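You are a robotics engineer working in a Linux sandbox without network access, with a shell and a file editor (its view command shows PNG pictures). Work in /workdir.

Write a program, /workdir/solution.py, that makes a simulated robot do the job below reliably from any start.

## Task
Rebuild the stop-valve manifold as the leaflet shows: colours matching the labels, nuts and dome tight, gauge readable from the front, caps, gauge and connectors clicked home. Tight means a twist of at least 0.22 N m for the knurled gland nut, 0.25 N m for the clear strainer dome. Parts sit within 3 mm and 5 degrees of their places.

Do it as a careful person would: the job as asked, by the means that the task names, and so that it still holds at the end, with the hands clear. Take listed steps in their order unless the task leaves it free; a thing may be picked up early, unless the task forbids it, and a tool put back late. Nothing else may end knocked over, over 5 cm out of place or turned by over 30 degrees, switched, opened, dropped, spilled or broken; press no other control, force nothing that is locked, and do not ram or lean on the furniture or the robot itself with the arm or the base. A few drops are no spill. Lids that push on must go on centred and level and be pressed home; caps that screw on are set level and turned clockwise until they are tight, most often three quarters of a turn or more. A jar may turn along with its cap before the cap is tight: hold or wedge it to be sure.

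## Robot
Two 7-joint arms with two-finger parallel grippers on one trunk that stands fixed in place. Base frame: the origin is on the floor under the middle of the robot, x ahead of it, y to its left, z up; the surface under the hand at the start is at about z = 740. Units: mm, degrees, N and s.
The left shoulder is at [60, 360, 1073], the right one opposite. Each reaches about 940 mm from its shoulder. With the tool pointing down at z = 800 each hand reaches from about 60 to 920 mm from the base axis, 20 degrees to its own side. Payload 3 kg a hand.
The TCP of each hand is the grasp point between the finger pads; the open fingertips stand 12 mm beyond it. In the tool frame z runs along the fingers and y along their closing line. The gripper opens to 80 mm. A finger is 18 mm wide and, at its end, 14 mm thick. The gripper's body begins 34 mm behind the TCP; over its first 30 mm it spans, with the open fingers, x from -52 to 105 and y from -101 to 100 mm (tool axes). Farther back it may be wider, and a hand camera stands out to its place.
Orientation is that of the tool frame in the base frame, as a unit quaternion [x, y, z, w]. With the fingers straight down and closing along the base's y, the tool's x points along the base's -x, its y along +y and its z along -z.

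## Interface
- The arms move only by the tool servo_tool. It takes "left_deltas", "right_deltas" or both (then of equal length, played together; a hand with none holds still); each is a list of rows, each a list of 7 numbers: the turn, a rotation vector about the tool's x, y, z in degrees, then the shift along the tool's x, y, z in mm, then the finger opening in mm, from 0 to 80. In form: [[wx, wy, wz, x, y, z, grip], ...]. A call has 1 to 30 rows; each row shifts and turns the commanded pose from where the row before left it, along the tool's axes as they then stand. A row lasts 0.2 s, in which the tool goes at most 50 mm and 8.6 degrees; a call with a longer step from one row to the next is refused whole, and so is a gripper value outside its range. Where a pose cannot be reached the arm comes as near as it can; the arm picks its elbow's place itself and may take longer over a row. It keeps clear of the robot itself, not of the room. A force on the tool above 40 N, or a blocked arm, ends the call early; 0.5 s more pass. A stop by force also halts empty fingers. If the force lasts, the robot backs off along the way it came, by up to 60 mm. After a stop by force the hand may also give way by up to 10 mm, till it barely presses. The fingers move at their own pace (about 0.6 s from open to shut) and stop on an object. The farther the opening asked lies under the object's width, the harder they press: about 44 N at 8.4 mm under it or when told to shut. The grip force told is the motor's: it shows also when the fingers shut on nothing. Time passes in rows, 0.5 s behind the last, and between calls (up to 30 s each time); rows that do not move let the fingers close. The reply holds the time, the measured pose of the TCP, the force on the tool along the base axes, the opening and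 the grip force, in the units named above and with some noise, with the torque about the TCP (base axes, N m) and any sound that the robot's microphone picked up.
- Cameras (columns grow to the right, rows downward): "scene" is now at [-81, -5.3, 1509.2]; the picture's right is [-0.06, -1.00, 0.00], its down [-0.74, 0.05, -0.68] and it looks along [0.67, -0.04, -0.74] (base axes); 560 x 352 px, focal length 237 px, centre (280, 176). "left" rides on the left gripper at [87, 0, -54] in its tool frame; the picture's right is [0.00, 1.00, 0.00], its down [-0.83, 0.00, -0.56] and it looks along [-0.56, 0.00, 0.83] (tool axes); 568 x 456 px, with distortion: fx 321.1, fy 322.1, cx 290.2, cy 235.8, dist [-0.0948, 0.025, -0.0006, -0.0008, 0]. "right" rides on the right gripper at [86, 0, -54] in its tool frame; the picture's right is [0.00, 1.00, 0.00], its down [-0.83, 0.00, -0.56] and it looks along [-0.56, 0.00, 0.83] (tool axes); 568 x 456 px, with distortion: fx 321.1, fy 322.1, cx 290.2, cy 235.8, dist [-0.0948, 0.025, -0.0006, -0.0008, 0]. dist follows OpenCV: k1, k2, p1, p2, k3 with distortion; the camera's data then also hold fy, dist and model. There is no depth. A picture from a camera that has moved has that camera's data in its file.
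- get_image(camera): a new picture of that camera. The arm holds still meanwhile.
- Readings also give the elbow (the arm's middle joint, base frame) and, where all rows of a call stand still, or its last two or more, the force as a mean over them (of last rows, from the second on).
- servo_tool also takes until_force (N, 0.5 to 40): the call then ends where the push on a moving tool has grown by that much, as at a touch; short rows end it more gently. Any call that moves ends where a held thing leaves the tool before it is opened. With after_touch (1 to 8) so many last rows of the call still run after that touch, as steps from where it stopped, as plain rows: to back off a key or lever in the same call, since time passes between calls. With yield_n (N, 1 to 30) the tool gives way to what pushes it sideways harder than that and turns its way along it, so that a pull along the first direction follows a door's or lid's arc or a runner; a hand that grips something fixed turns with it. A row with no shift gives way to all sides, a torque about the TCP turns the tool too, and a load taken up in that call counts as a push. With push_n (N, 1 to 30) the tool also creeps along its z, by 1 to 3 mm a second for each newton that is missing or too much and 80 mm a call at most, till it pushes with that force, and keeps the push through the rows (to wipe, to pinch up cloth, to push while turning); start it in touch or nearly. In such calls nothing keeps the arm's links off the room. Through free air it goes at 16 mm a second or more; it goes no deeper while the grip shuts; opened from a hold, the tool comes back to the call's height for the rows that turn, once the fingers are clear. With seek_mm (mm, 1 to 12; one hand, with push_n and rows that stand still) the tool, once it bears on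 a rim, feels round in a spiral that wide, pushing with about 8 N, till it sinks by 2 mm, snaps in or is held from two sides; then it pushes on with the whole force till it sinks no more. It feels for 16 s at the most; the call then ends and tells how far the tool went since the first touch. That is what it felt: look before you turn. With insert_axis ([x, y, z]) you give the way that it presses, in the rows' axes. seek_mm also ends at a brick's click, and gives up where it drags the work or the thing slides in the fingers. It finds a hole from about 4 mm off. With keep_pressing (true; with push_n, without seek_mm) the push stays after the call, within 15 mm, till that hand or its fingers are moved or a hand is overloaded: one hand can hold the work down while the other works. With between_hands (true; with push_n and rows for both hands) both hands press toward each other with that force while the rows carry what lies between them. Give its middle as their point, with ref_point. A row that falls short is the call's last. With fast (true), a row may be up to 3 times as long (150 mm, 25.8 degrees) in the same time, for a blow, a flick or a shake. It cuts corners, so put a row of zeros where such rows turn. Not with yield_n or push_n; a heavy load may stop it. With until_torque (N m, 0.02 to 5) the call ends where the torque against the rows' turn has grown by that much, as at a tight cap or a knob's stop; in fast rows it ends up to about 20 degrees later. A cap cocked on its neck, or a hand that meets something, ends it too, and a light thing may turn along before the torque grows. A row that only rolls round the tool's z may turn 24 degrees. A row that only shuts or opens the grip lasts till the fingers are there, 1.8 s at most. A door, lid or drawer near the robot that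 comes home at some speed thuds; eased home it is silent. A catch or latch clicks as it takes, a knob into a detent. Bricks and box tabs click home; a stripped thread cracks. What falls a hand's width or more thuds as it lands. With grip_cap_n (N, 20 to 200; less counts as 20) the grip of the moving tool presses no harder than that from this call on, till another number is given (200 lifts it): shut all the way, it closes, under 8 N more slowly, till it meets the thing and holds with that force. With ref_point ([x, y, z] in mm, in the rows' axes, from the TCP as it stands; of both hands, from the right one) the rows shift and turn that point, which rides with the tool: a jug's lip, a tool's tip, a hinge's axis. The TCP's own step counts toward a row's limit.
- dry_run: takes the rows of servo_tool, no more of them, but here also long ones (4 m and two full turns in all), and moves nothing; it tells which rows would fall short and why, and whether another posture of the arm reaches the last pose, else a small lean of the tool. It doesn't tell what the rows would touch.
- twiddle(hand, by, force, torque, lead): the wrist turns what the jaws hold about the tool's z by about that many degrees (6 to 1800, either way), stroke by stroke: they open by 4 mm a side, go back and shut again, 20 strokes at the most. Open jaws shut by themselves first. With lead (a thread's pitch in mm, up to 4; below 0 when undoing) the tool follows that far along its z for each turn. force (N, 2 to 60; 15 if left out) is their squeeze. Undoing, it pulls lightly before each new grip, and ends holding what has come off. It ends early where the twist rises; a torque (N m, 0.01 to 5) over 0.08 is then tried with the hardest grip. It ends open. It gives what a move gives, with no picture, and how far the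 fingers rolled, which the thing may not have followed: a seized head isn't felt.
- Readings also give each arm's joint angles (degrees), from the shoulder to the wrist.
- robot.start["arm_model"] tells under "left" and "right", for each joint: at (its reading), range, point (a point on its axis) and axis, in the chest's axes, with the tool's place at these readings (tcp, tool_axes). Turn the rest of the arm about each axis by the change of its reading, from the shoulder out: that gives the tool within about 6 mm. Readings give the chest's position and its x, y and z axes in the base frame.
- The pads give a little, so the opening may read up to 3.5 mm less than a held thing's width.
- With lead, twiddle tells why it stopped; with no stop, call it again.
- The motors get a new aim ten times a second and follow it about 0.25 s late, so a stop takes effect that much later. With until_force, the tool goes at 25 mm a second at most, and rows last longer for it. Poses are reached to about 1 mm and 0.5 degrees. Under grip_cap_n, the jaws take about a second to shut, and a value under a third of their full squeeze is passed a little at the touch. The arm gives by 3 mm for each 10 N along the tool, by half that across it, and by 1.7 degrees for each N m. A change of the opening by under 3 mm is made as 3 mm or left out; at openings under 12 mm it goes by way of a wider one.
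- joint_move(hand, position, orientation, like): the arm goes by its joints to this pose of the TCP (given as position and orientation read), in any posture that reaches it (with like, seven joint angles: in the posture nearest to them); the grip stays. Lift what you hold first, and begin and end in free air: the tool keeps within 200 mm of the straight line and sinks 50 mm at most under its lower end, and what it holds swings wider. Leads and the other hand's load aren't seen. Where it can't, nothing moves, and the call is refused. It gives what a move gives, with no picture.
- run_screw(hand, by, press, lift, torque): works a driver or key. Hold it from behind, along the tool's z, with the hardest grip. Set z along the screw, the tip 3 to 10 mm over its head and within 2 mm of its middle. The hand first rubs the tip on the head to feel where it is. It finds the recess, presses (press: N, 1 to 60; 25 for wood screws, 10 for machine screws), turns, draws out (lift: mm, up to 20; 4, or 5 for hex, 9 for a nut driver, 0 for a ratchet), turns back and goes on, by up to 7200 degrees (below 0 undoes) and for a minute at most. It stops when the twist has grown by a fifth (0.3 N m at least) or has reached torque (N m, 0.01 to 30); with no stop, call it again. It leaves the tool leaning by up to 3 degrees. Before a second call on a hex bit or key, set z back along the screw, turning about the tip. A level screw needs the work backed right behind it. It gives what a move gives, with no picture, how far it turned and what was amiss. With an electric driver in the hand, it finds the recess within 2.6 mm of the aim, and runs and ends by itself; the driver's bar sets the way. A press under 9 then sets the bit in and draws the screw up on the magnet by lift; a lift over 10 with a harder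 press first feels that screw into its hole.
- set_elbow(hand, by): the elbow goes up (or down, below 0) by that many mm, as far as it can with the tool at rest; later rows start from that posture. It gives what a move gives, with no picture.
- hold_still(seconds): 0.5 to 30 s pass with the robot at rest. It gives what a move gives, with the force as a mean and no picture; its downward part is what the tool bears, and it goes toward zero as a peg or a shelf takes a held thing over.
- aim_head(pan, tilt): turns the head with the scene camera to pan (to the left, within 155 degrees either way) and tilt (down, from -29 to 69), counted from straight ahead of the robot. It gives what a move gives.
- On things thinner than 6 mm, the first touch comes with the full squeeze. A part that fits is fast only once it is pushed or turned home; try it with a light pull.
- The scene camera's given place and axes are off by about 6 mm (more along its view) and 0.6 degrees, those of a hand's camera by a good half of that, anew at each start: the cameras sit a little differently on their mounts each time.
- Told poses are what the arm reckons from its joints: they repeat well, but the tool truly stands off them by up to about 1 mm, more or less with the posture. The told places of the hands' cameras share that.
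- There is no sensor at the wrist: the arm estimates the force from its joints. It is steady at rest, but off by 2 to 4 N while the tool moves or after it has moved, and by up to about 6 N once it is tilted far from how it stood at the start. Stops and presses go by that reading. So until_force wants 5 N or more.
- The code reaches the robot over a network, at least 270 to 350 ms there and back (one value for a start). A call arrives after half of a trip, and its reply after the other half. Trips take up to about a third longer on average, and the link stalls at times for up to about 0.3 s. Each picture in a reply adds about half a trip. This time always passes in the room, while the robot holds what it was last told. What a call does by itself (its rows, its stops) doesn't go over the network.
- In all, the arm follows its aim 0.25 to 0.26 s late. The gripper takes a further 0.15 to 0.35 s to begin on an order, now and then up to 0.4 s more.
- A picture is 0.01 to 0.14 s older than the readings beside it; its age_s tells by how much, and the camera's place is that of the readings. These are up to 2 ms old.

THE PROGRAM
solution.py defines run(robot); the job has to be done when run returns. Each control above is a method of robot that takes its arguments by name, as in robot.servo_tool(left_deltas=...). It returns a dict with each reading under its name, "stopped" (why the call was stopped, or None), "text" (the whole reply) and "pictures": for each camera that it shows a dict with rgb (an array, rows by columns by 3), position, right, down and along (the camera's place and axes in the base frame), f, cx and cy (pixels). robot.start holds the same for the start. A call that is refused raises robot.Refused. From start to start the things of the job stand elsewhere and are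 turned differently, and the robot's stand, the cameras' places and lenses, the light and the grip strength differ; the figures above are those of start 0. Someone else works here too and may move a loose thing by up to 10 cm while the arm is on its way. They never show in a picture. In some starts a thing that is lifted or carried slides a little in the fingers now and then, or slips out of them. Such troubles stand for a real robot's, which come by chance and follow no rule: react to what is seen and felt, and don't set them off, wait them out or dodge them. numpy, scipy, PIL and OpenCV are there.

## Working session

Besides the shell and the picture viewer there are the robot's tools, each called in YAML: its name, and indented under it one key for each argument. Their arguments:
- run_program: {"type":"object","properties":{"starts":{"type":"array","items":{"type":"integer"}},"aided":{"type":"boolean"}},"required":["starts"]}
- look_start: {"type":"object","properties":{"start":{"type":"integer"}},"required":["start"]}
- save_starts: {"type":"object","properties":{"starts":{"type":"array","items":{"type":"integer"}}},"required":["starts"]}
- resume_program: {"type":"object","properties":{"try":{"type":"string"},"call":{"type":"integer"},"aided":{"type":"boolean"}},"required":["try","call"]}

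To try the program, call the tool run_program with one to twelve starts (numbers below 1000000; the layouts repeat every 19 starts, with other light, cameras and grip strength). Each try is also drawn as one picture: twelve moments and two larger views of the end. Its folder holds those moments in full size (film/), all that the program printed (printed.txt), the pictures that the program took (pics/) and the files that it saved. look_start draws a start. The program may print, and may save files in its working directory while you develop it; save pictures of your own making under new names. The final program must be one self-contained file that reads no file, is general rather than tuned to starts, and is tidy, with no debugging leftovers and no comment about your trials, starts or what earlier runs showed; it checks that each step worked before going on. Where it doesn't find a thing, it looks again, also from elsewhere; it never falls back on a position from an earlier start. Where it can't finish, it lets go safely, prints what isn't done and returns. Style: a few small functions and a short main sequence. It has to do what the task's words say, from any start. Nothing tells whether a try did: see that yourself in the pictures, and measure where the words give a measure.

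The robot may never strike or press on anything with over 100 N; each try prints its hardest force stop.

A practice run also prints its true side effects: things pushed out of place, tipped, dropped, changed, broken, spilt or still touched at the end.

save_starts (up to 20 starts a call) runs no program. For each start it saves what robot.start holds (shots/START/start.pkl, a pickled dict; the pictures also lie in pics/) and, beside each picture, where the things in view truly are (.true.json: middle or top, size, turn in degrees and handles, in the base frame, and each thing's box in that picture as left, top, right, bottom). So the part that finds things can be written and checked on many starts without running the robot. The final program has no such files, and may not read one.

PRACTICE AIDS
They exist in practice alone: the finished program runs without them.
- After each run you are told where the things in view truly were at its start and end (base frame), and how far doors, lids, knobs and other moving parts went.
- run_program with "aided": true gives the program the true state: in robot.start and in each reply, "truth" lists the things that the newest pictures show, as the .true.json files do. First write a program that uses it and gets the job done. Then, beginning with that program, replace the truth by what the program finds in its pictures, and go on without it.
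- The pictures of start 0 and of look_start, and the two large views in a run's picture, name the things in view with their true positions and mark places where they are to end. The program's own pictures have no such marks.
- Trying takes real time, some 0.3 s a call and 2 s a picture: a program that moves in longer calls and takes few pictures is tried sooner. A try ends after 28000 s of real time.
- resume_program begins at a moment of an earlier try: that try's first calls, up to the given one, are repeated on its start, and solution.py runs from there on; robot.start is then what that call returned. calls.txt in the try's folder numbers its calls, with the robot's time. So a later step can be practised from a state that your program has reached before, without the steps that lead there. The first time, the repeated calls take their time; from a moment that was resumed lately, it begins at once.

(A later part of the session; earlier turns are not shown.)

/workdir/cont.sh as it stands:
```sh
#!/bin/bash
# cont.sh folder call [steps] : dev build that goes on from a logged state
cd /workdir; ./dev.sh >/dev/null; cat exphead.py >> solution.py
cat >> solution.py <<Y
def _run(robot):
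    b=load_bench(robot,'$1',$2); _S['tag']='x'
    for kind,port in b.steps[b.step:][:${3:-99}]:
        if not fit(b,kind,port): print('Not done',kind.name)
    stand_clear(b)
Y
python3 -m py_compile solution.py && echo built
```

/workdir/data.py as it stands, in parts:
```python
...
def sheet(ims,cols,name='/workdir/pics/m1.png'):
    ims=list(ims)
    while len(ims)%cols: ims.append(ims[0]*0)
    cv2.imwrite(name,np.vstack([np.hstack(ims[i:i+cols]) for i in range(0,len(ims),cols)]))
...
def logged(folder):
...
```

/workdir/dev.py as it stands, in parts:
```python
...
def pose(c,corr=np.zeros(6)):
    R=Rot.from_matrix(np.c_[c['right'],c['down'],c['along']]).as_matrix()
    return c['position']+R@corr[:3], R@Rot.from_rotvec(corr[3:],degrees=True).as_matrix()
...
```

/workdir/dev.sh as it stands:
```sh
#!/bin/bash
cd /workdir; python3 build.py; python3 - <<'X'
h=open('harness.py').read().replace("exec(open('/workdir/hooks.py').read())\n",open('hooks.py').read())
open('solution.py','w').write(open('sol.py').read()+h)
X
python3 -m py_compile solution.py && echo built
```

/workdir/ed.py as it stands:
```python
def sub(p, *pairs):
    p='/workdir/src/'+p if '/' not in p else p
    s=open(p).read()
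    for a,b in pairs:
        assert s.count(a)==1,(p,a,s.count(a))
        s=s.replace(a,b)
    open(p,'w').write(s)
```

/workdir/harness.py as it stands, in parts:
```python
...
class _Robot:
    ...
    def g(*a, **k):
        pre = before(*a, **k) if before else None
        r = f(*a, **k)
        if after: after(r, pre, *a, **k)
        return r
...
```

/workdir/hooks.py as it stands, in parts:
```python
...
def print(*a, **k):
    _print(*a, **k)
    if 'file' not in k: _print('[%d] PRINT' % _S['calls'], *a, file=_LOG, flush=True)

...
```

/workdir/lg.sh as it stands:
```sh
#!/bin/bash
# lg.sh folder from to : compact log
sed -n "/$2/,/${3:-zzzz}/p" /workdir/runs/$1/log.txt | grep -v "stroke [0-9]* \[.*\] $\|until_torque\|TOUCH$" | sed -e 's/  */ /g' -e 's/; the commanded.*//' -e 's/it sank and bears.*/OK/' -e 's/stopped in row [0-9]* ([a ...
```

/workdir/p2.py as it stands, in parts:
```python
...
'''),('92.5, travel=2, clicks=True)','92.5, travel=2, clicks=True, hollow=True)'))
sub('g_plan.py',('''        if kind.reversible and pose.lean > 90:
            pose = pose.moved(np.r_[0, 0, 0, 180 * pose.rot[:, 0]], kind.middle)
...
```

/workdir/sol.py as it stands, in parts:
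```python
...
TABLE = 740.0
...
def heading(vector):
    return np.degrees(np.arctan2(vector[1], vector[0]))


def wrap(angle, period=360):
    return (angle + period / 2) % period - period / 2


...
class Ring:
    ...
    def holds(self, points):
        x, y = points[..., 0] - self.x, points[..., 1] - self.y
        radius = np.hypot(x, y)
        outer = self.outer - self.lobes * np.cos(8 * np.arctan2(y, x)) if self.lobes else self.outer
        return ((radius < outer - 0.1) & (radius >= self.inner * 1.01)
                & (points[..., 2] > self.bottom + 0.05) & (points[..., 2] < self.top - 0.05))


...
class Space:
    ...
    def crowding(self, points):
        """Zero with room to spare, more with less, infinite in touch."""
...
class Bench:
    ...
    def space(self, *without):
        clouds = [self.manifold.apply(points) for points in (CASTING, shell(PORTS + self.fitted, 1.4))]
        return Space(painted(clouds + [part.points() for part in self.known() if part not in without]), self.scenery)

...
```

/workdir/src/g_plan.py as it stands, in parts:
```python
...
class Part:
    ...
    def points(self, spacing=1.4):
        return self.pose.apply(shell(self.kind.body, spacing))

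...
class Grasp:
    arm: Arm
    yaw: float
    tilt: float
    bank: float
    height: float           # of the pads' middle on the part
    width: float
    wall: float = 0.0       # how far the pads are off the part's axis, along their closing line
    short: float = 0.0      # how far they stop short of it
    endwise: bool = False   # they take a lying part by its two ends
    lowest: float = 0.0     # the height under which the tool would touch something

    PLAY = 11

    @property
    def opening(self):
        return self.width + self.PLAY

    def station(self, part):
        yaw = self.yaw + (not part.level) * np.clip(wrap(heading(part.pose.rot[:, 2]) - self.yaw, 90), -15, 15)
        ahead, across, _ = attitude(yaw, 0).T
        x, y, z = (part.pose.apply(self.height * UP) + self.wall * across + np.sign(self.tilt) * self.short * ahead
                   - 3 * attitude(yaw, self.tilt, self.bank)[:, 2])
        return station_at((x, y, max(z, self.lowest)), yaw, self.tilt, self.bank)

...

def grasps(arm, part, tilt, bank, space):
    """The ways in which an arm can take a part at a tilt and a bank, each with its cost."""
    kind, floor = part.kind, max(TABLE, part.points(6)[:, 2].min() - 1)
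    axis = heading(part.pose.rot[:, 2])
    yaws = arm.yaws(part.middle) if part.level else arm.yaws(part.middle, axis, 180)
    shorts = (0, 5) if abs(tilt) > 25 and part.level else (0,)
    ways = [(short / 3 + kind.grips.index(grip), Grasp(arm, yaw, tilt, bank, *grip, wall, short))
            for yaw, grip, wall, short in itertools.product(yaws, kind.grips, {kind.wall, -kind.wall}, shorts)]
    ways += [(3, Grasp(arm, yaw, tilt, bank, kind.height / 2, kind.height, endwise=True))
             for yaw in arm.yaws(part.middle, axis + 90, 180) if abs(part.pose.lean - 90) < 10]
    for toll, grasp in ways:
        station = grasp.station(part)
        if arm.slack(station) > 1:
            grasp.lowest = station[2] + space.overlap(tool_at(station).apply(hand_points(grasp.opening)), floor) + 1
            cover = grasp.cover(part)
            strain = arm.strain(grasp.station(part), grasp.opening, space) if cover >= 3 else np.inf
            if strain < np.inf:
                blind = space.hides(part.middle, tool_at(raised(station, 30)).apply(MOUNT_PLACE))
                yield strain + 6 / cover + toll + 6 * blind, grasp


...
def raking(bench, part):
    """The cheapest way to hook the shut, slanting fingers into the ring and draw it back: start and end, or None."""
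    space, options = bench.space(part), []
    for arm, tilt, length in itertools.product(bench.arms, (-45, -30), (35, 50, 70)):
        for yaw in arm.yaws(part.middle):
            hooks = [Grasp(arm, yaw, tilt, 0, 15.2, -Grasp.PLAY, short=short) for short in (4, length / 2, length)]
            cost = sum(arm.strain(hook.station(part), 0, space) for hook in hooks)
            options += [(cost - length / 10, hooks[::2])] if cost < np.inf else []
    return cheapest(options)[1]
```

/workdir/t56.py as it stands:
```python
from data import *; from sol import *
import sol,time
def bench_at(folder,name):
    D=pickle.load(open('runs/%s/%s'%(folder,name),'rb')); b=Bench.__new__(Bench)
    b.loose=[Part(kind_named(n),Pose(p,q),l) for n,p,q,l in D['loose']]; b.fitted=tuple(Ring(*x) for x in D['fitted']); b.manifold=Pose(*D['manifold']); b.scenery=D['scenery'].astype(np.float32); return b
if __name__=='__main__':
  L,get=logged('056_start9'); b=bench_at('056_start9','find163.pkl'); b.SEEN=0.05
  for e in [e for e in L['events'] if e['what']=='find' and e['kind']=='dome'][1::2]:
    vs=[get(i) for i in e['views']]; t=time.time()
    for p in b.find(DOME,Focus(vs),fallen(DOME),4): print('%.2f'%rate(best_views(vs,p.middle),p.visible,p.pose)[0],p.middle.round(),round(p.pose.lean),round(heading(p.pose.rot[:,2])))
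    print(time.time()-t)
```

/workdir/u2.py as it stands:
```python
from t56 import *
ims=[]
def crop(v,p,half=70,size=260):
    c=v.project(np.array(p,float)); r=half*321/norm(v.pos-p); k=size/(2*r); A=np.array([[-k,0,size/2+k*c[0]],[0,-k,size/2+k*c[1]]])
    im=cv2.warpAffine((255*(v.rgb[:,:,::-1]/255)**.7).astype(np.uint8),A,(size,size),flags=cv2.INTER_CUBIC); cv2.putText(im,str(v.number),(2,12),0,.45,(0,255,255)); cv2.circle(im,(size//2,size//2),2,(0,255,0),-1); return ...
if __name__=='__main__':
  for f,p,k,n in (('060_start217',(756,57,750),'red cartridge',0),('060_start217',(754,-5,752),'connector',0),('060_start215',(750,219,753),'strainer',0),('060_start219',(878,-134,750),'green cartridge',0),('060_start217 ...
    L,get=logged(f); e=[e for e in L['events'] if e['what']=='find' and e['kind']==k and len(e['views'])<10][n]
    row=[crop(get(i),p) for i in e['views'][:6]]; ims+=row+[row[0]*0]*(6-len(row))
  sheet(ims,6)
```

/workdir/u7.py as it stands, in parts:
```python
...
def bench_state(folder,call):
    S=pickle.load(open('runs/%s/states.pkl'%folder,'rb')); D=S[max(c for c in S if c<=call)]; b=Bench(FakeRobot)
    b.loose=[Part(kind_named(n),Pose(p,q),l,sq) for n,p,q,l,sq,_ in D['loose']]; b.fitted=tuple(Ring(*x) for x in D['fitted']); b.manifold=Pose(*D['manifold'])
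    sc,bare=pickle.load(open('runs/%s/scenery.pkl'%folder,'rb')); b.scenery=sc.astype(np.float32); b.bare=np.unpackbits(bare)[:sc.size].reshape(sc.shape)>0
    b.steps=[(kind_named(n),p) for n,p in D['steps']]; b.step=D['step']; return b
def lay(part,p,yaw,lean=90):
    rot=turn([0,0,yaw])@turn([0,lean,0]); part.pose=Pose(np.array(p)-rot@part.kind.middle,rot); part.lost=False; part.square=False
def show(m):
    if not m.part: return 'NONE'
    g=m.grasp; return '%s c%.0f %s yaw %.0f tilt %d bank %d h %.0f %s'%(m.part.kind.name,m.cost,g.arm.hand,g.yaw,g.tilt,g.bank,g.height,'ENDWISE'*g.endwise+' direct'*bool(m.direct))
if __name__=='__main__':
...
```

resume_program:
  try: "060_start217"
  call: 65
  aided: true

```text
start 217: the program ran to its end; ended at 245 s after 57 calls; force stops 0; side effects: none; picture: runs/062_start217/film.png
truly, at the start (base frame, mm): red valve cartridge middle [745.0, 156.0, 767.0], turned 175.0 degrees; black handwheel middle [521.0, -256.0, 746.0], turned 15.0 degrees; blue valve cartridge middle [940.0, 176.0, 767.0], turned -68.0 degrees; black handwheel middle [561.0, -343.0, 746.0], turned -35.0 degrees; green valve cartridge middle [848.0, 1.0, 767.0], turned 9.0 degrees; black handwheel middle [639.0, -375.0, 746.0], turned -105.0 degrees; orange sealing ring middle [789.0, -365.0, 744.0], turned -69.0 degrees; gauze strainer middle [806.0, 129.0, 768.0], turned -81.0 degrees; knurled gland nut middle [552.0, 92.0, 747.0], turned -118.0 degrees; red index cap middle [541.0, -5.0, 747.0], turned -9.0 degrees; white hose connector middle [793.0, -93.0, 771.0], turned -92.0 degrees; knurled gland nut middle [652.0, 144.0, 747.0], turned -80.0 degrees; blue index cap middle [511.0, -55.0, 747.0], turned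 -78.0 degrees; white hose connector middle [791.0, -143.0, 771.0], turned -92.0 degrees; knurled gland nut middle [712.0, 109.0, 747.0], turned -97.0 degrees; green index cap middle [521.0, -105.0, 747.0], turned -17.0 degrees
truly, at the end (base frame, mm): red valve cartridge middle [756.0, 57.0, 750.0], turned -170.0 degrees; black handwheel middle [521.0, -256.0, 746.0], turned 15.0 degrees; blue valve cartridge middle [940.0, 176.0, 767.0], turned -68.0 degrees; black handwheel middle [561.0, -343.0, 746.0], turned -35.0 degrees; green valve cartridge middle [848.0, 1.0, 767.0], turned 9.0 degrees; black handwheel middle [639.0, -375.0, 746.0], turned -105.0 degrees; orange sealing ring middle [789.0, -365.0, 744.0], turned -69.0 degrees; gauze strainer middle [806.0, 129.0, 768.0], turned -81.0 degrees; knurled gland nut middle [552.0, 92.0, 747.0], turned -118.0 degrees; red index cap middle [541.0, -5.0, 747.0], turned -9.0 degrees; white hose connector middle [794.0, -93.0, 771.0], turned -92.0 degrees; knurled gland nut middle [652.0, 144.0, 747.0], turned -80.0 degrees; blue index cap middle [511.0, -55.0, 747.0], turned -78.0 degrees; white hose connector middle [792.0, -143.0, 771.0], turned -92.0 degrees; knurled gland nut middle [712.0, 109.0, 747.0], turned -97.0 degrees; green index cap middle [521.0, -105.0, 747.0], turned -17.0 degrees
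red cartridge: the left arm stopped: stopped in row 9 (left hand): the force on the tool changed by as much as was asked; the commanded pose now lies on the row's line, as far along as the tool got
red cartridge: the left arm stopped: stopped in row 11 (left hand): the force on the tool changed by as much as was asked; the commanded pose now lies on the row's line, as far along as the tool got
red cartridge: the right arm stopped: stopped in row 11 (right hand): the force on the tool changed by as much as was asked; the commanded pose now lies on the row's line, as far along as the tool got
red cartridge: none is seen where a hand can take it
Not done red cartridge
calls 57 clock 244.7 real 72
```

```bash
cd /workdir; ./lg.sh 062_start217 SEARCH; grep TOUCH runs/062_start217/log.txt | cut -c1-160; cat > u11.py <<'X'
import sys,glob,cv2,numpy as np
from data import sheet
f=sys.argv[1]; fs=[g for g in sorted(glob.glob('/workdir/runs/%s/pics/*.png'%f),key=lambda f:int(f.split('/')[-1].split('_')[0])) if not g.split('/')[-1].startswith('000')]
ims=[]
for i in map(int,sys.argv[2:]):
    im=cv2.imread(fs[i]); im=(255*(im/255)**.8).astype(np.uint8); im=cv2.resize(im,(426,342),interpolation=cv2.INTER_AREA); cv2.putText(im,'#%d'%i,(4,14),0,.5,(0,255,255)); ims.append(im)
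sheet(ims,min(3,len(ims)))
X
python3 u11.py 062_start217 5 6 7
```

```text
[0] SEARCH red cartridge [731.08 66.7 863.75]
[11] cands 0.37 [756. 58. 750.] L89; 0.12 [750. 75. 757.] L173; 0.10 [638. 227. 776.] L4; 0.09 [756. 73. 779.] L4; 0.09 [756. 73. 779.] L3;
[11] FOUND [755.7 57.67 749.92] lean 89 err [-0.3 0.67 -0.08] #4
[11] truth [([756.0, 57.0, 750.0], 90), ([940.0, 176.0, 767.0], 0), ([848.0, 1.0, 767.0], 0)]
[11] PLAN red cartridge (0, 0) [751.07 84.07 749.49] lean 89 left yaw -170 tilt 5 ENDWISE h 27 c70 STAGE t=131 cpu 1s J3 [47, -9]
[14] seen #5 [750.94 84.21 748.74] lean 87 spin -79 rate 0.30 last 0.30 err [0.13 0.95 0.03]
[16] seen #6 [750.74 84.19 749.41] lean 88 spin -79 rate 0.29 last 0.24 err [0.1 0.95 0.43]
[17] PRINT red cartridge: the left arm stopped: : the force on the tool changed by as much as was asked
[17] SEARCH red cartridge [756.1 57.95 750.43]
[29] cands 0.38 [756. 58. 750.] L90; 0.13 [656. 236. 786.] L8; 0.12 [752. 76. 756.] L171; 0.09 [ 710. -121. 810.] L8; 0.09 [766. 77. 763.] L79;
[29] FOUND [755.68 57.87 749.63] lean 90 err [-0.32 0.87 -0.37] #11
[29] truth [([756.0, 57.0, 750.0], 90), ([940.0, 176.0, 767.0], 0), ([848.0, 1.0, 767.0], 0)]
[29] PLAN red cartridge (0, 0) [750.9 84.24 749.45] lean 90 left yaw 10 tilt 15 ENDWISE h 27 c71 STAGE t=169 cpu 1s J3 [14, -9]
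[32] seen #12 [751.37 84.59 749.28] lean 89 spin -85 rate 0.35 last 0.35 err [-0.22 1.16 -0.35]
[34] seen #13 [751.44 84.46 749.57] lean 90 spin -119 rate 0.38 last 0.34 err [-0.11 1.04 -0.36]
[35] PRINT red cartridge: the left arm stopped: : the force on the tool changed by as much as was asked
[35] SEARCH red cartridge [755.89 58.04 749.64]
[47] cands 0.38 [756. 58. 750.] L91; 0.09 [767. 77. 762.] L79; 0.08 [766. 73. 759.] L82; 0.07 [751. 71. 759.] L174; 0.07 [688. -93. 814.] L8;
[47] FOUND [755.58 58.05 749.5 ] lean 91 err [-0.42 1.05 -0.5 ] #18
[47] truth [([756.0, 57.0, 750.0], 90), ([940.0, 176.0, 767.0], 0), ([848.0, 1.0, 767.0], 0)]
[47] PLAN red cartridge (0, 0) [750.93 84.44 749.9 ] lean 91 right yaw 10 tilt 15 ENDWISE h 27 c73 STAGE t=208 cpu 1s J3 [43, -9]
[51] seen #19 [751.9 84.2 748.95] lean 89 spin -86 rate 0.35 last 0.35 err [ 0.01 0.72 -0.35]
[53] seen #20 [751.14 84.06 750.25] lean 88 spin -86 rate 0.38 last 0.34 err [-0.77 0.58 0.99]
[54] PRINT red cartridge: the right arm stopped: : the force on the tool changed by as much as was asked
[54] PLAN none 0
[54] PRINT red cartridge: none is seen where a hand can take it
[54] PRINT Not done red cartridge
[57] PRINT calls 57 clock 244.7 real 72
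[17]     servo_tool {'until_force': 9} [756.7  57.2 773.2] F [-0.4 -0.6  2. ] gap 65.1 stopped in row 9 (left hand): TOUCH
[35]     servo_tool {'until_force': 9} [756.   58.1 770.8] F [-0.9  0.3  2.2] gap 65.1 stopped in row 11 (left hand): TOUCH
[54]     servo_tool {'until_force': 9} [754.8  58.  770.7] F [-1.9 -2.8  2.9] gap 65.1 stopped in row 11 (right hand): TOUCH
```

View /workdir/pics/m1.png

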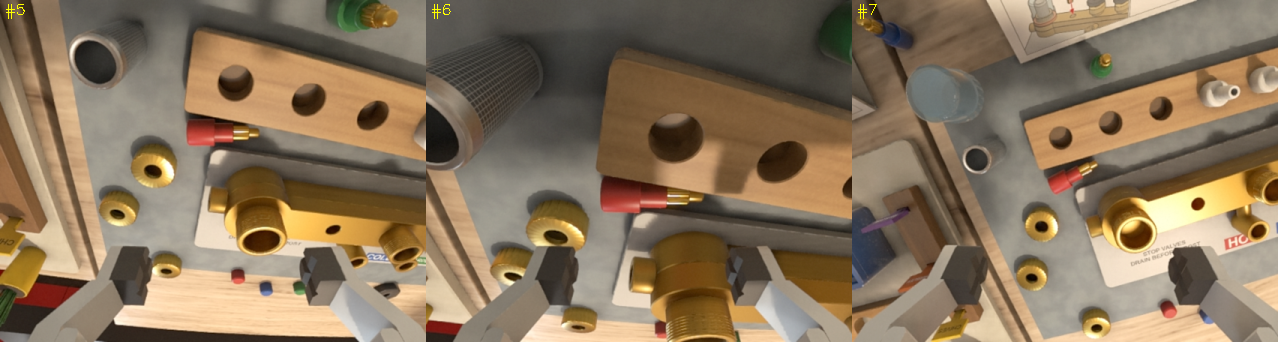

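```bash
cd /workdir; cat > p4.py <<'X'
from ed import sub
sub('g_plan.py',('''    short: float = 0.0      # how far they stop short of it
''','''    aside: float = 0.0      # and across that line
'''),
('''        yaw = self.yaw + (not part.level) * np.clip(wrap(heading(part.pose.rot[:, 2]) - self.yaw, 90), -15, 15)
''','''        skew = 0 if part.level or self.endwise else wrap(heading(part.pose.rot[:, 2]) - self.yaw, 180)
        yaw = self.yaw + np.clip(skew, -15, 15)
'''),
('''self.wall * across + np.sign(self.tilt) * self.short * ahead''','''self.wall * across + self.aside * ahead'''),
('''def grasps(arm, part, tilt, bank, space):
    """The ways in which an arm can take a part at a tilt and a bank, each with its cost."""
    kind, floor = part.kind, max(TABLE, part.points(6)[:, 2].min() - 1)
    axis = heading(part.pose.rot[:, 2])
    yaws = arm.yaws(part.middle) if part.level else arm.yaws(part.middle, axis, 180)
    shorts = (0, 5) if abs(tilt) > 25 and part.level else (0,)
    ways = [(short / 3 + kind.grips.index(grip), Grasp(arm, yaw, tilt, bank, *grip, wall, short))
            for yaw, grip, wall, short in itertools.product(yaws, kind.grips, {kind.wall, -kind.wall}, shorts)]
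    ways += [(3, Grasp(arm, yaw, tilt, bank, kind.height / 2, kind.height, endwise=True))
             for yaw in arm.yaws(part.middle, axis + 90, 180) if abs(part.pose.lean - 90) < 10]
    for toll, grasp in ways:
        station = grasp.station(part)
''','''def holds(arm, part, tilt, bank):
    """The ways in which the fingers could close on a part at a tilt and a bank, each with a toll."""
    kind, axis = part.kind, heading(part.pose.rot[:, 2])
    yaws = arm.yaws(part.middle) if part.level else arm.yaws(part.middle, axis, 180)
    asides = (0, 5 * np.sign(tilt)) if abs(tilt) > 25 and part.level else (0,)
    for yaw, grip, wall, aside in itertools.product(yaws, kind.grips, {kind.wall, -kind.wall}, asides):
        yield abs(aside) / 3 + kind.grips.index(grip), Grasp(arm, yaw, tilt, bank, *grip, wall, aside)
    if abs(part.pose.lean - 90) < 10 and not bank:
        for skew, aside in ((0, 0), (0, 5), (0, -5), (10, 0), (-10, 0)):
            for yaw in arm.yaws(part.middle, axis + 90 + skew, 180):
                yield bool(skew or aside), Grasp(arm, yaw, tilt, 0, kind.height / 2, kind.height, 0, aside, True)


def grasps(arm, part, tilt, bank, space):
    """The ways in which an arm can take a part at a tilt and a bank, each with its cost."""
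    floor = max(TABLE, part.points(6)[:, 2].min() - 1)
    for toll, grasp in holds(arm, part, tilt, bank):
        station = grasp.station(part)
'''),
('''short=short) for short in (4, length / 2, length)]''','''aside=-way) for way in (4, length / 2, length)]'''))
X
python3 p4.py; sed -i 's/e.short/e.aside/' hooks.py; python3 build.py; sed -i "s/'ENDWISE'\*g.endwise/'ENDWISE'*g.endwise+' aside %d'%g.aside/" u7.py; python3 u7.py; cat > u12.py <<'X'
from u7 import *
b=bench_state('060_start217',80); kind,port=b.steps[b.step]; part=[q for q in b.loose if q.kind==kind and q.lost][0]; lay(part,(755.7,57.7,750),-80); space=b.space(part)
print('rack edge',[(y,260+2*int(np.argmax(b.scenery[245:,(y+600)//2]>750)+245), round(float(b.scenery[262,(y+600)//2]))) for y in range(-40,100,10)])
for tilt in (-15,0,5,15):
    print(tilt,[(round(c,1),round(g.yaw),g.aside,round(space.crowding(g.arm.points(g.station(part),g.opening)),1)) for c,g in grasps(b.arms[0],part,tilt,0,space)])
X
python3 u12.py | sed 's/np.float64//g; s/np.float32//g'
```

```text
060_start217 red cartridge c48 left yaw 0 tilt 0 bank 0 h 27 ENDWISE aside 0 1.1s
060_start217 connector c63 right yaw 195 tilt 0 bank 0 h 24 ENDWISE aside 5 0.8s
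060_start215 strainer c47 left yaw 2 tilt 0 bank 0 h 28 ENDWISE aside 5 1.6s
060_start219 green cartridge c54 right yaw 182 tilt -30 bank 0 h 27 ENDWISE aside 0 0.7s
060_start217 NONE 1.1s
060_start215 blue cap c58 left yaw -180 tilt -55 bank 0 h 12  aside 0 3.1s
rack edge [(-40, 768, 761), (-30, 768, 762), (-20, 768, 761), (-10, 772, 761), (0, 768, 762), (10, 768, 761), (20, 768, 761), (30, 772, 761), (40, 768, 761), (50, 768, 761), (60, 768, 760), (70, 772, 760), (80, 772, 760), (90, 776, 760)]
-15 []
0 [((28.6), 10, 0, (28.0)), ((8.6), 10, 5, 7), ((5.6), 0, 0, 4), ((6.4), -180, 0, 4)]
5 [((24.0), -170, 0, (22.1)), ((24.1), 10, 5, (22.2)), ((9.9), -170, -5, 7), ((5.9), 0, 0, 4), ((7.0), -180, 0, 4)]
15 [((25.0), 10, 0, (17.1)), ((28.1), 10, -5, (19.2))]
```

```bash
cd /workdir; ./cont.sh 060_start217 65 1
```

```text
built
```

resume_program:
  try: "060_start217"
  call: 65
  aided: true

```text
start 217: the program ran to its end; ended at 294 s after 76 calls; force stops 0; side effects: none; picture: runs/063_start217/film.png
truly, at the start (base frame, mm): red valve cartridge middle [745.0, 156.0, 767.0], turned 175.0 degrees; black handwheel middle [521.0, -256.0, 746.0], turned 15.0 degrees; blue valve cartridge middle [940.0, 176.0, 767.0], turned -68.0 degrees; black handwheel middle [561.0, -343.0, 746.0], turned -35.0 degrees; green valve cartridge middle [848.0, 1.0, 767.0], turned 9.0 degrees; black handwheel middle [639.0, -375.0, 746.0], turned -105.0 degrees; orange sealing ring middle [789.0, -365.0, 744.0], turned -69.0 degrees; gauze strainer middle [806.0, 129.0, 768.0], turned -81.0 degrees; knurled gland nut middle [552.0, 92.0, 747.0], turned -118.0 degrees; red index cap middle [541.0, -5.0, 747.0], turned -9.0 degrees; white hose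 connector middle [793.0, -93.0, 771.0], turned -92.0 degrees; knurled gland nut middle [652.0, 144.0, 747.0], turned -80.0 degrees; blue index cap middle [511.0, -55.0, 747.0], turned -78.0 degrees; white hose connector middle [791.0, -143.0, 771.0], turned -92.0 degrees; knurled gland nut middle [712.0, 109.0, 747.0], turned -97.0 degrees; green index cap middle [521.0, -105.0, 747.0], turned -17.0 degrees
truly, at the end (base frame, mm): red valve cartridge middle [701.0, -112.0, 813.0], turned 110.0 degrees; black handwheel middle [521.0, -256.0, 746.0], turned 15.0 degrees; blue valve cartridge middle [940.0, 176.0, 767.0], turned -68.0 degrees; black handwheel middle [561.0, -343.0, 746.0], turned -35.0 degrees; green valve cartridge middle [848.0, 1.0, 767.0], turned 9.0 degrees; black handwheel middle [639.0, -375.0, 746.0], turned -105.0 degrees; orange sealing ring middle [789.0, -365.0, 744.0], turned -69.0 degrees; gauze strainer middle [806.0, 129.0, 768.0], turned -81.0 degrees; knurled gland nut middle [552.0, 92.0, 747.0], turned -118.0 degrees; white hose connector middle [793.0, -93.0, 771.0], turned -92.0 degrees; knurled gland nut middle [652.0, 144.0, 747.0], turned -80.0 degrees; white hose connector middle [791.0, -143.0, 771.0], turned -92.0 degrees; knurled gland nut middle [712.0, 109.0, 747.0], turned -97.0 degrees; green index cap middle [521.0, -105.0, 747.0], turned -17.0 degrees; white hose connector middle [790.0, -193.0, 771.0], turned -92.0 degrees; clear strainer dome middle [869.0, 144.0, 767.0], turned -95.0 degrees
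calls 76 clock 293.7 real 95
```

```bash
cd /workdir; ./lg.sh 063_start217 SEARCH | grep -v "cands\|truth"; ./cont.sh 060_start219 104 1
```

```text
[0] SEARCH red cartridge [731.08 66.7 863.75]
[11] FOUND [755.59 57.72 749.8 ] lean 89 err [-0.41 0.72 -0.2 ] #4
[11] PLAN red cartridge (0, 0) [750.98 84.12 749.35] lean 89 left yaw -0 tilt 0 ENDWISE h 27 c48 STAGE t=131 cpu 1s J3 [47, -9]
[14] seen #5 [751.97 84.01 748.65] lean 87 spin -81 rate 0.31 last 0.31 err [-0.11 0.53 -0.1 ]
[16] seen #6 [752.09 83.97 748.95] lean 88 spin -81 rate 0.39 last 0.41 err [-0.17 0.46 0.06]
[18] seen #7 [751.97 84.09 749.4 ] lean 88 spin -81 rate 0.37 last 0.29 err [-0.23 0.57 0.12]
[19] held [ 3.24 26.5 4.8 ] [ -8.38 -81.48] gap 54.0
[25] SET DOWN [430.78 129.56 750.22] lean 88 lost True [430. 130.4 809.2 -29.43 0.03 0.11]
[25] SEARCH red cartridge [430.78 129.56 750.22]
[37] FOUND [429.95 129.59 749.65] lean 87 err [-0.05 0.59 -0.35] #12
[37] PLAN red cartridge (0, 0) [438.73 154.88 748.38] lean 87 left yaw -109 tilt -50 h 33 c17 STAGE t=194 cpu 10s J3 [10, -9]
[42] seen #13 [438.43 155.27 748.21] lean 87 spin -110 rate 0.30 last 0.30 err [-0.34 0.99 -0.33]
[44] seen #14 [438.81 155.06 748.19] lean 86 spin -111 rate 0.35 last 0.38 err [-0.07 0.83 -0.16]
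[46] seen #15 [438.86 155.09 748.06] lean 86 spin -111 rate 0.39 last 0.43 err [-0.02 0.86 -0.2 ]
[47] held [15.94 -0.07 32.29] [-36.27 0.12] gap 12.9
[53] SET DOWN [390.64 -30.34 766.8 ] lean 0 lost False [ 393.1 -25.5 831.4 -119.73 36.47 -0.13]
[53] PLAN red cartridge (0, 0) [390.64 -30.34 740. ] lean 0 right yaw 45 tilt 0 h 33 c3 t=246 cpu 1s J3 [54, -9]
[59] seen #16 [392.15 -29.17 740. ] lean 0 spin -120 rate 0.50 last 0.50 err [ 0.15 -0.17 -0.2 ]
[61] seen #17 [392.45 -28.9 739.39] lean 0 spin -120 rate 0.53 last 0.49 err [ 0.45 0.1 -0.81]
[63] seen #18 [392.44 -28.98 739.61] lean 0 spin -120 rate 0.52 last 0.43 err [ 0.44 0.02 -0.59]
[64] held [ 0.95 0. 36.29] [0. 0.] gap 12.6
[69] inhand #20 r 0.47 
[69] port [ 701.11 -111.77 740.1 ] moved [-0.09 0.14 0.56] yaw 0.02 rate 0.49
[72] sink 6 short -0.4 side [0.17 0.22] yaw 15 tilt 0.0
[75] port [ 701.16 -111.82 740.1 ] moved [ 0.05 -0.05 0. ] yaw -0.00 rate 0.46
[75] INSPECT #21 red cartridge rise -0.5 rate 0.47 [False, False] err [ 0.16 0.18 -0.1 ] 
[76] PRINT calls 76 clock 293.7 real 95
built
```

resume_program:
  try: "060_start219"
  call: 104
  aided: true

```text
start 219: the program ran to its end; ended at 392 s after 78 calls; force stops 0; side effects: none; picture: runs/064_start219/film.png
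truly, at the start (base frame, mm): red valve cartridge middle [844.0, -141.0, 767.0], turned 1.0 degrees; black handwheel middle [541.0, -421.0, 746.0], turned -75.0 degrees; blue valve cartridge middle [849.0, 3.0, 767.0], turned -37.0 degrees; black handwheel middle [508.0, -325.0, 746.0], turned -75.0 degrees; green valve cartridge middle [844.0, -48.0, 767.0], turned 51.0 degrees; black handwheel middle [468.0, -172.0, 746.0], turned 73.0 degrees; orange sealing ring middle [638.0, -352.0, 744.0], turned -99.0 degrees; gauze strainer middle [586.0, 132.0, 768.0], turned 110.0 degrees; knurled gland nut middle [480.0, 31.0, 747.0], turned 17.0 degrees; red index cap middle [557.0, -115.0, 747.0], turned 86.0 degrees; white hose connector middle [788.0, -102.0, 771.0], turned -90.0 degrees; knurled gland nut middle [651.0, 116.0, 747.0], turned -70.0 degrees; blue index cap middle [567.0, -203.0, 747.0], turned -66.0 degrees; white hose connector middle [788.0, -152.0, 771.0], turned -90.0 degrees; knurled gland nut middle [736.0, 126.0, 747.0], turned -64.0 degrees; green index cap middle [553.0, 2.0, 747.0], turned -73.0 degrees
truly, at the end (base frame, mm): red valve cartridge middle [701.0, -112.0, 813.0], turned 1.0 degrees; black handwheel middle [541.0, -421.0, 746.0], turned -75.0 degrees; blue valve cartridge middle [701.0, -178.0, 813.0], turned 128.0 degrees; black handwheel middle [508.0, -325.0, 746.0], turned -75.0 degrees; green valve cartridge middle [701.0, -243.0, 813.0], turned -145.0 degrees; black handwheel middle [468.0, -172.0, 746.0], turned 73.0 degrees; orange sealing ring middle [638.0, -352.0, 744.0], turned -99.0 degrees; gauze strainer middle [586.0, 132.0, 768.0], turned 110.0 degrees; knurled gland nut middle [480.0, 31.0, 747.0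], turned 17.0 degrees; red index cap middle [557.0, -115.0, 747.0], turned 86.0 degrees; white hose connector middle [788.0, -102.0, 771.0], turned -90.0 degrees; knurled gland nut middle [651.0, 116.0, 747.0], turned -70.0 degrees; blue index cap middle [567.0, -203.0, 747.0], turned -66.0 degrees; white hose connector middle [788.0, -152.0, 771.0], turned -90.0 degrees; knurled gland nut middle [736.0, 126.0, 747.0], turned -64.0 degrees; white hose connector middle [788.0, -202.0, 771.0], turned -90.0 degrees
calls 78 clock 392.0 real 100
```

```bash
cd /workdir; ./lg.sh 064_start219 SEARCH | grep -v "cands\|truth"; ./cont.sh 060_start215 448 1
```

```text
[0] SEARCH green cartridge [ 759.19 -164.92 878.7 ]
[13] FOUND [ 877.42 -133.34 750.22] lean 87 err [-0.58 0.66 0.22] #4
[13] PLAN green cartridge (0, -132) [ 878.59 -106.59 749.02] lean 87 right yaw -2 tilt 20 ENDWISE h 27 c54 STAGE t=219 cpu 1s J3 [-13, 38]
[18] seen #5 [ 879.02 -106.78 748.87] lean 87 spin -93 rate 0.37 last 0.37 err [-0.6 0.51 0.24]
[20] seen #6 [ 879.04 -106.78 749.19] lean 88 spin -94 rate 0.37 last 0.33 err [-0.63 0.5 0.28]
[22] seen #7 [ 878.28 -106.7 750.07] lean 90 spin -101 rate 0.36 last 0.29 err [-0.66 0.52 0.28]
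[23] held [ 2.26 26.8 6.55] [ -0.66 -89.29] gap 53.6
[29] SET DOWN [390.7 -70.43 750.28] lean 89 lost True [391.8 -69.5 811.7 30.38 -0.31 0.27]
[29] SEARCH green cartridge [390.7 -70.43 750.28]
[41] FOUND [391.69 -68.93 750.86] lean 88 err [-0.31 1.07 0.86] #12
[41] PLAN green cartridge (0, -132) [378.01 -45.9 750. ] lean 88 left yaw -59 tilt -50 h 33 c18 STAGE t=285 cpu 11s J3 [-13, 9]
[45] seen #13 [378.5 -46.82 749.67] lean 87 spin -58 rate 0.28 last 0.28 err [0.28 0.23 0.91]
[47] seen #14 [378.59 -46.61 749.84] lean 88 spin -58 rate 0.35 last 0.38 err [0.36 0.41 0.9 ]
[49] seen #15 [378.54 -46.67 749.51] lean 87 spin -58 rate 0.40 last 0.42 err [0.35 0.39 0.71]
[50] held [17.24 -0.24 31.6 ] [-37.25 0.41] gap 12.7
[56] SET DOWN [389.44 109.72 766.8 ] lean 0 lost False [ 392.8 114.6 831.6 -119.78 37.25 0.17]
[56] PLAN green cartridge (0, -132) [389.44 109.72 740. ] lean 0 right yaw 60 tilt 0 h 33 c3 t=343 cpu 1s J3 [69, 9]
[61] seen #16 [389.68 110.6 740. ] lean 0 spin -120 rate 0.46 last 0.46 err [-0.32 0.6 -0.2 ]
[63] seen #17 [389.94 110.7 739.62] lean 0 spin -120 rate 0.49 last 0.47 err [-0.06 0.7 -0.58]
[65] seen #18 [389.96 110.84 739.47] lean 0 spin -120 rate 0.47 last 0.37 err [-0.04 0.84 -0.73]
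[66] held [ 0.24 0. 36.63] [-0.31 -0. ] gap 12.5
[71] inhand #20 r 0.45 
[71] port [ 701.15 -243.73 740.21] moved [-0.77 -0.12 0.17] yaw -0.00 rate 0.49
[74] sink 6 short -0.5 side [0.92 0.25] yaw -30 tilt 0.2
[77] port [ 701.07 -244.02 740.21] moved [-0.08 -0.29 0. ] yaw -0.02 rate 0.45
[77] INSPECT #21 green cartridge rise -0.5 rate 0.38 [False, False] err [ 0.07 -1.02 0.01] 
[78] PRINT calls 78 clock 392.0 real 100
built
```

resume_program:
  try: "060_start215"
  call: 448
  aided: true

```text
start 215: the program ran to its end; ended at 1530 s after 303 calls; force stops 0; side effects: none; picture: runs/065_start215/film.png
truly, at the start (base frame, mm): red valve cartridge middle [919.0, 285.0, 767.0], turned -143.0 degrees; black handwheel middle [658.0, -227.0, 746.0], turned 101.0 degrees; blue valve cartridge middle [444.0, 112.0, 767.0], turned -140.0 degrees; black handwheel middle [524.0, -239.0, 746.0], turned 126.0 degrees; green valve cartridge middle [848.0, -116.0, 767.0], turned 105.0 degrees; black handwheel middle [498.0, -33.0, 746.0], turned -93.0 degrees; orange sealing ring middle [795.0, -220.0, 744.0], turned -177.0 degrees; gauze strainer middle [852.0, 213.0, 768.0], turned 141.0 degrees; knurled gland nut middle [510.0, 257.0, 747.0], turned -107.0 degrees; red index cap middle [571.0, 139.0, 747.0], turned -107.0 degrees; white hose connector middle [789.0, 71.0, 771.0], turned -90.0 degrees; knurled gland nut middle [604.0, 279.0, 747.0], turned -69.0 degrees; blue index cap middle [561.0, -44.0, 747.0], turned -97.0 degrees; white hose connector middle [789.0, 21.0, 771.0], turned -90.0 degrees; knurled gland nut middle [717.0, 293.0, 747.0], turned -113.0 degrees; green index cap middle [513.0, 110.0, 747.0], turned -76.0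 degrees
truly, at the end (base frame, mm): black handwheel middle [700.0, -27.0, 826.0], turned 134.0 degrees; black handwheel middle [700.0, -93.0, 826.0], turned 180.0 degrees; green valve cartridge middle [700.0, -93.0, 813.0], turned 120.0 degrees; black handwheel middle [700.0, 39.0, 826.0], turned -93.0 degrees; orange sealing ring middle [795.0, -220.0, 744.0], turned -177.0 degrees; gauze strainer middle [852.0, 213.0, 768.0], turned 141.0 degrees; knurled gland nut middle [700.0, -93.0, 803.0], turned -102.0 degrees; white hose connector middle [789.0, 71.0, 771.0], turned -90.0 degrees; knurled gland nut middle [700.0, 39.0, 803.0], turned -61.0 degrees; white hose connector middle [789.0, 21.0, 771.0], turned -90.0 degrees; knurled gland nut middle [700.0, -27.0, 803.0], turned -149.0 degrees; white hose connector middle [789.0, -29.0, 771.0], turned -90.0 degrees; clear strainer dome middle [851.0, 302.0, 767.0], turned -110.0 degrees; pressure gauge middle [789.0, -94.0, 768.0], turned -90.0 degrees; parsley seedling middle [555.0, 547.0, 787.0], turned -90.0 degrees; basil seedling middle [555.0, 477.0, 790.0], turned -90.0 degrees
blue cap: none is seen where a hand can take it
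blue cap: none is seen where a hand can take it
blue cap: none is seen where a hand can take it
Not done blue cap
calls 303 clock 1529.6 real 336
```

```bash
cd /workdir; ./lg.sh 065_start215 SEARCH | grep -v "cands\|truth" | head -70
```

```text
[0] SEARCH blue cap [659.96 -33.72 898.88]
[17] port [700.35 -27.33 739.51] moved [0.69 1.57 0.49] yaw 0.13 rate 0.52
[17] INSPECT #4 blue cap rise 5.0 rate 0.03 [False, False] err [ 0.35 -66.33 -0.54] 
[17] FOUND [610.62 -62.19 755.19] lean 180 err [ 0.62 -0.19 0.19] #4
[17] PLAN blue cap (0, -66) [610.62 -62.19 761.64] lean 180 left yaw -180 tilt -55 h 12 c58 STAGE t=946 cpu 3s J3 [-27, 152]
[22] seen #5 [609.9 -63.52 761.63] lean 180 spin 0 rate 0.65 last 0.65 err [-0.1 -1.52 0.18]
[24] seen #6 [609.93 -63.39 763.24] lean 180 spin -0 rate 0.72 last 0.60 err [-0.07 -1.39 1.79]
[26] seen #7 [609.78 -63.47 762.94] lean 180 spin -0 rate 0.68 last 0.44 err [-0.22 -1.47 1.49]
[27] held [-2.1 0. 4.25] [-55.02 -0. ] gap 16.8
[33] SET DOWN [489.97 -90.65 751.14] lean 96 lost True [ 494.2 -82.2 809. -119.91 28.96 -0.11]
[33] SEARCH blue cap [489.97 -90.65 751.14]
[51] FOUND [491.62 -86.85 746.83] lean 7 err [ 0.62 1.15 -2.17] #12
[51] PLAN blue cap (0, -66) [491.91 -86.13 740.43] lean 7 right yaw 68 tilt 0 h 12 c10 STAGE t=1040 cpu 0s J3 [35, 63]
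[55] seen #13 [492.93 -85.83 740.48] lean 9 spin -0 rate 0.63 last 0.63 err [ 1.64 1.17 -2.16]
[57] seen #14 [492.08 -86.12 743.1 ] lean 15 spin -0 rate 0.65 last 0.50 err [0.89 0.19 0.32]
[59] seen #15 [491.82 -85.91 743.15] lean 17 spin 0 rate 0.56 last 0.28 err [0.79 0.19 0.31]
[60] held [-3.53 0.36 14.45] [17.12 -1.74] gap 19.9
[66] SET DOWN [489.65 -89.32 746.45] lean 0 lost False [491. -88.7 812.1 29.76 -17.12 -0.03]
[66] PLAN blue cap (0, -66) [489.65 -89.32 740. ] lean 0 left yaw -45 tilt 0 h 12 c3 t=1078 cpu 0s J3 [35, 119]
[72] seen #16 [486.77 -97.47 740. ] lean 0 spin -53 rate 0.49 last 0.49 err [-0.23 -3.47 -2.55]
[74] seen #17 [487.09 -97.64 740.74] lean 0 spin -53 rate 0.46 last 0.36 err [ 0.09 -3.64 -1.81]
[76] seen #18 [485.35 -95.36 743.48] lean 0 spin -53 rate 0.43 last 0.25 err [-1.65 -1.36 0.93]
[77] held [ 3. 0. 11.81] [-0.19 0. ] gap 19.2
[82] inhand #20 r 0.10 SLID [-1.34 0. -2.09] [-0.16 -0. ] spin -0 r 0.23
[82] port [699.14 -29.43 741.39] moved [-1.21 -2.1 1.88] yaw -0.01 rate 0.53
[85] sink 6 short 11.7 side [0.1 0.22] yaw 15 tilt 0.4
[87] {'push_n': 10, 'seek_mm': 4} [690. -29.6 845.6] F [0.9 1.8 1.9] gap 13.6 went: [-11.8, -0.5, -9.5] | : OK
[88] sink 28 short 2.0 side [ 0.1 -0.2] yaw 15 tilt 1.3
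[90] SEARCH blue cap [688.61 -30.24 842.29]
[107] port [700.25 -27.07 739.77] moved [ 1.11 2.36 -1.62] yaw 0.16 rate 0.48
[107] INSPECT #25 blue cap rise 9.0 rate 0.04 [False, False] err [13.25 0.93 -2.28] 
[163] NOT FOUND [688.61 -30.24 842.29] lean 1 #49
[163] PLAN none 0
[163] PRINT blue cap: none is seen where a hand can take it
[163] SEARCH blue cap [688.61 -30.24 842.29]
[178] port [700.36 -27.41 739.51] moved [ 0.1 -0.34 -0.25] yaw 0.20 rate 0.48
[178] INSPECT #54 blue cap rise 9.5 rate 0.02 [False, False] err [13.36 0.59 -2.54] 
[233] NOT FOUND [688.61 -30.24 842.29] lean 1 #78
[233] PLAN none 0
[233] PRINT blue cap: none is seen where a hand can take it
[233] SEARCH blue cap [688.61 -30.24 842.29]
[234] untwist [-102.2, -68.6, 58.0, 146.2, 52.1, 88.5, -73.9] [-29.8, -31.6, 0.4, 151.3, 0.4, 60.3, -29.4]
[246] untwist [-148.4, 54.5, 127.7, 148.0, -41.5, 76.9, 6.3] [-30.0, -31.5, 0.6, 151.2, 0.5, 60.4, -29.7]
[248] port [700.52 -27.04 740.19] moved [0.16 0.37 0.67] yaw 0.18 rate 0.48
[248] INSPECT #83 blue cap rise 8.0 rate 0.03 [False, False] err [13.52 0.96 -1.86] 
[303] NOT FOUND [688.61 -30.24 842.29] lean 1 #107
[303] PLAN none 0
[303] PRINT blue cap: none is seen where a hand can take it
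[303] PRINT Not done blue cap
[303] PRINT calls 303 clock 1529.6 real 336
```

```bash
cd /workdir; grep -m3 -A1 "cands" runs/065_start215/log.txt | cut -c1-220 | sed 's/  */ /g'; cat > u13.py <<'X'
from t56 import *
from u2 import crop
L,get=logged('065_start215'); ims=[crop(get(i),np.array([491,-88,749.]),16,200) for i in range(8,16)]+[crop(get(i),np.array([487,-94,749.]),16,200) for i in range(16,19)]+[crop(get(i),np.array([687,-28,842.]),35,200) for i in range(21,26)]
print([(t['centre'],t['tilt'],t['yaw']) for i in (12,17,25) for t in get(i).truth if 'blue index' in t['name']])
sheet(ims,8)
X
python3 u13.py
```

```text
[17] cands 0.62 [611. -62. 755.] L180; 0.59 [611. -62. 756.] L180; 0.19 [612. -61. 761.] L100; 0.19 [610. -63. 758.] L88; 0.18 [615. -38. 755.] L0;
[17] FOUND [610.62 -62.19 755.19] lean 180 err [ 0.62 -0.19 0.19] #4
--
[51] cands 0.54 [492. -87. 747.] L7; 0.49 [492. -87. 747.] L173; 0.49 [491. -88. 751.] L92; 0.44 [491. -88. 751.] L86; 0.16 [610. -40. 750.] L0;
[51] FOUND [491.62 -86.85 746.83] lean 7 err [ 0.62 1.15 -2.17] #12
--
[107] cands 0.24 [615. -41. 749.] L169; 0.20 [615. -41. 750.] L10; 0.12 [617. -29. 755.] L90; 0.10 [617. -29. 755.] L93; 0.10 [614. -17. 753.] L0;
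[163] cands 0.33 [715. 522. 798.] L98; 0.30 [716. 593. 797.] L98; 0.25 [733. 542. 747.] L34; 0.20 [721. 524. 795.] L15; 0.19 [733. 595. 773.] L84;
[([491.0, -88.0, 749.0], 90, 150.0), ([487.0, -94.0, 749.0], 90, 102.0), ([687.0, -28.0, 841.0], 85, -168.0)]
```

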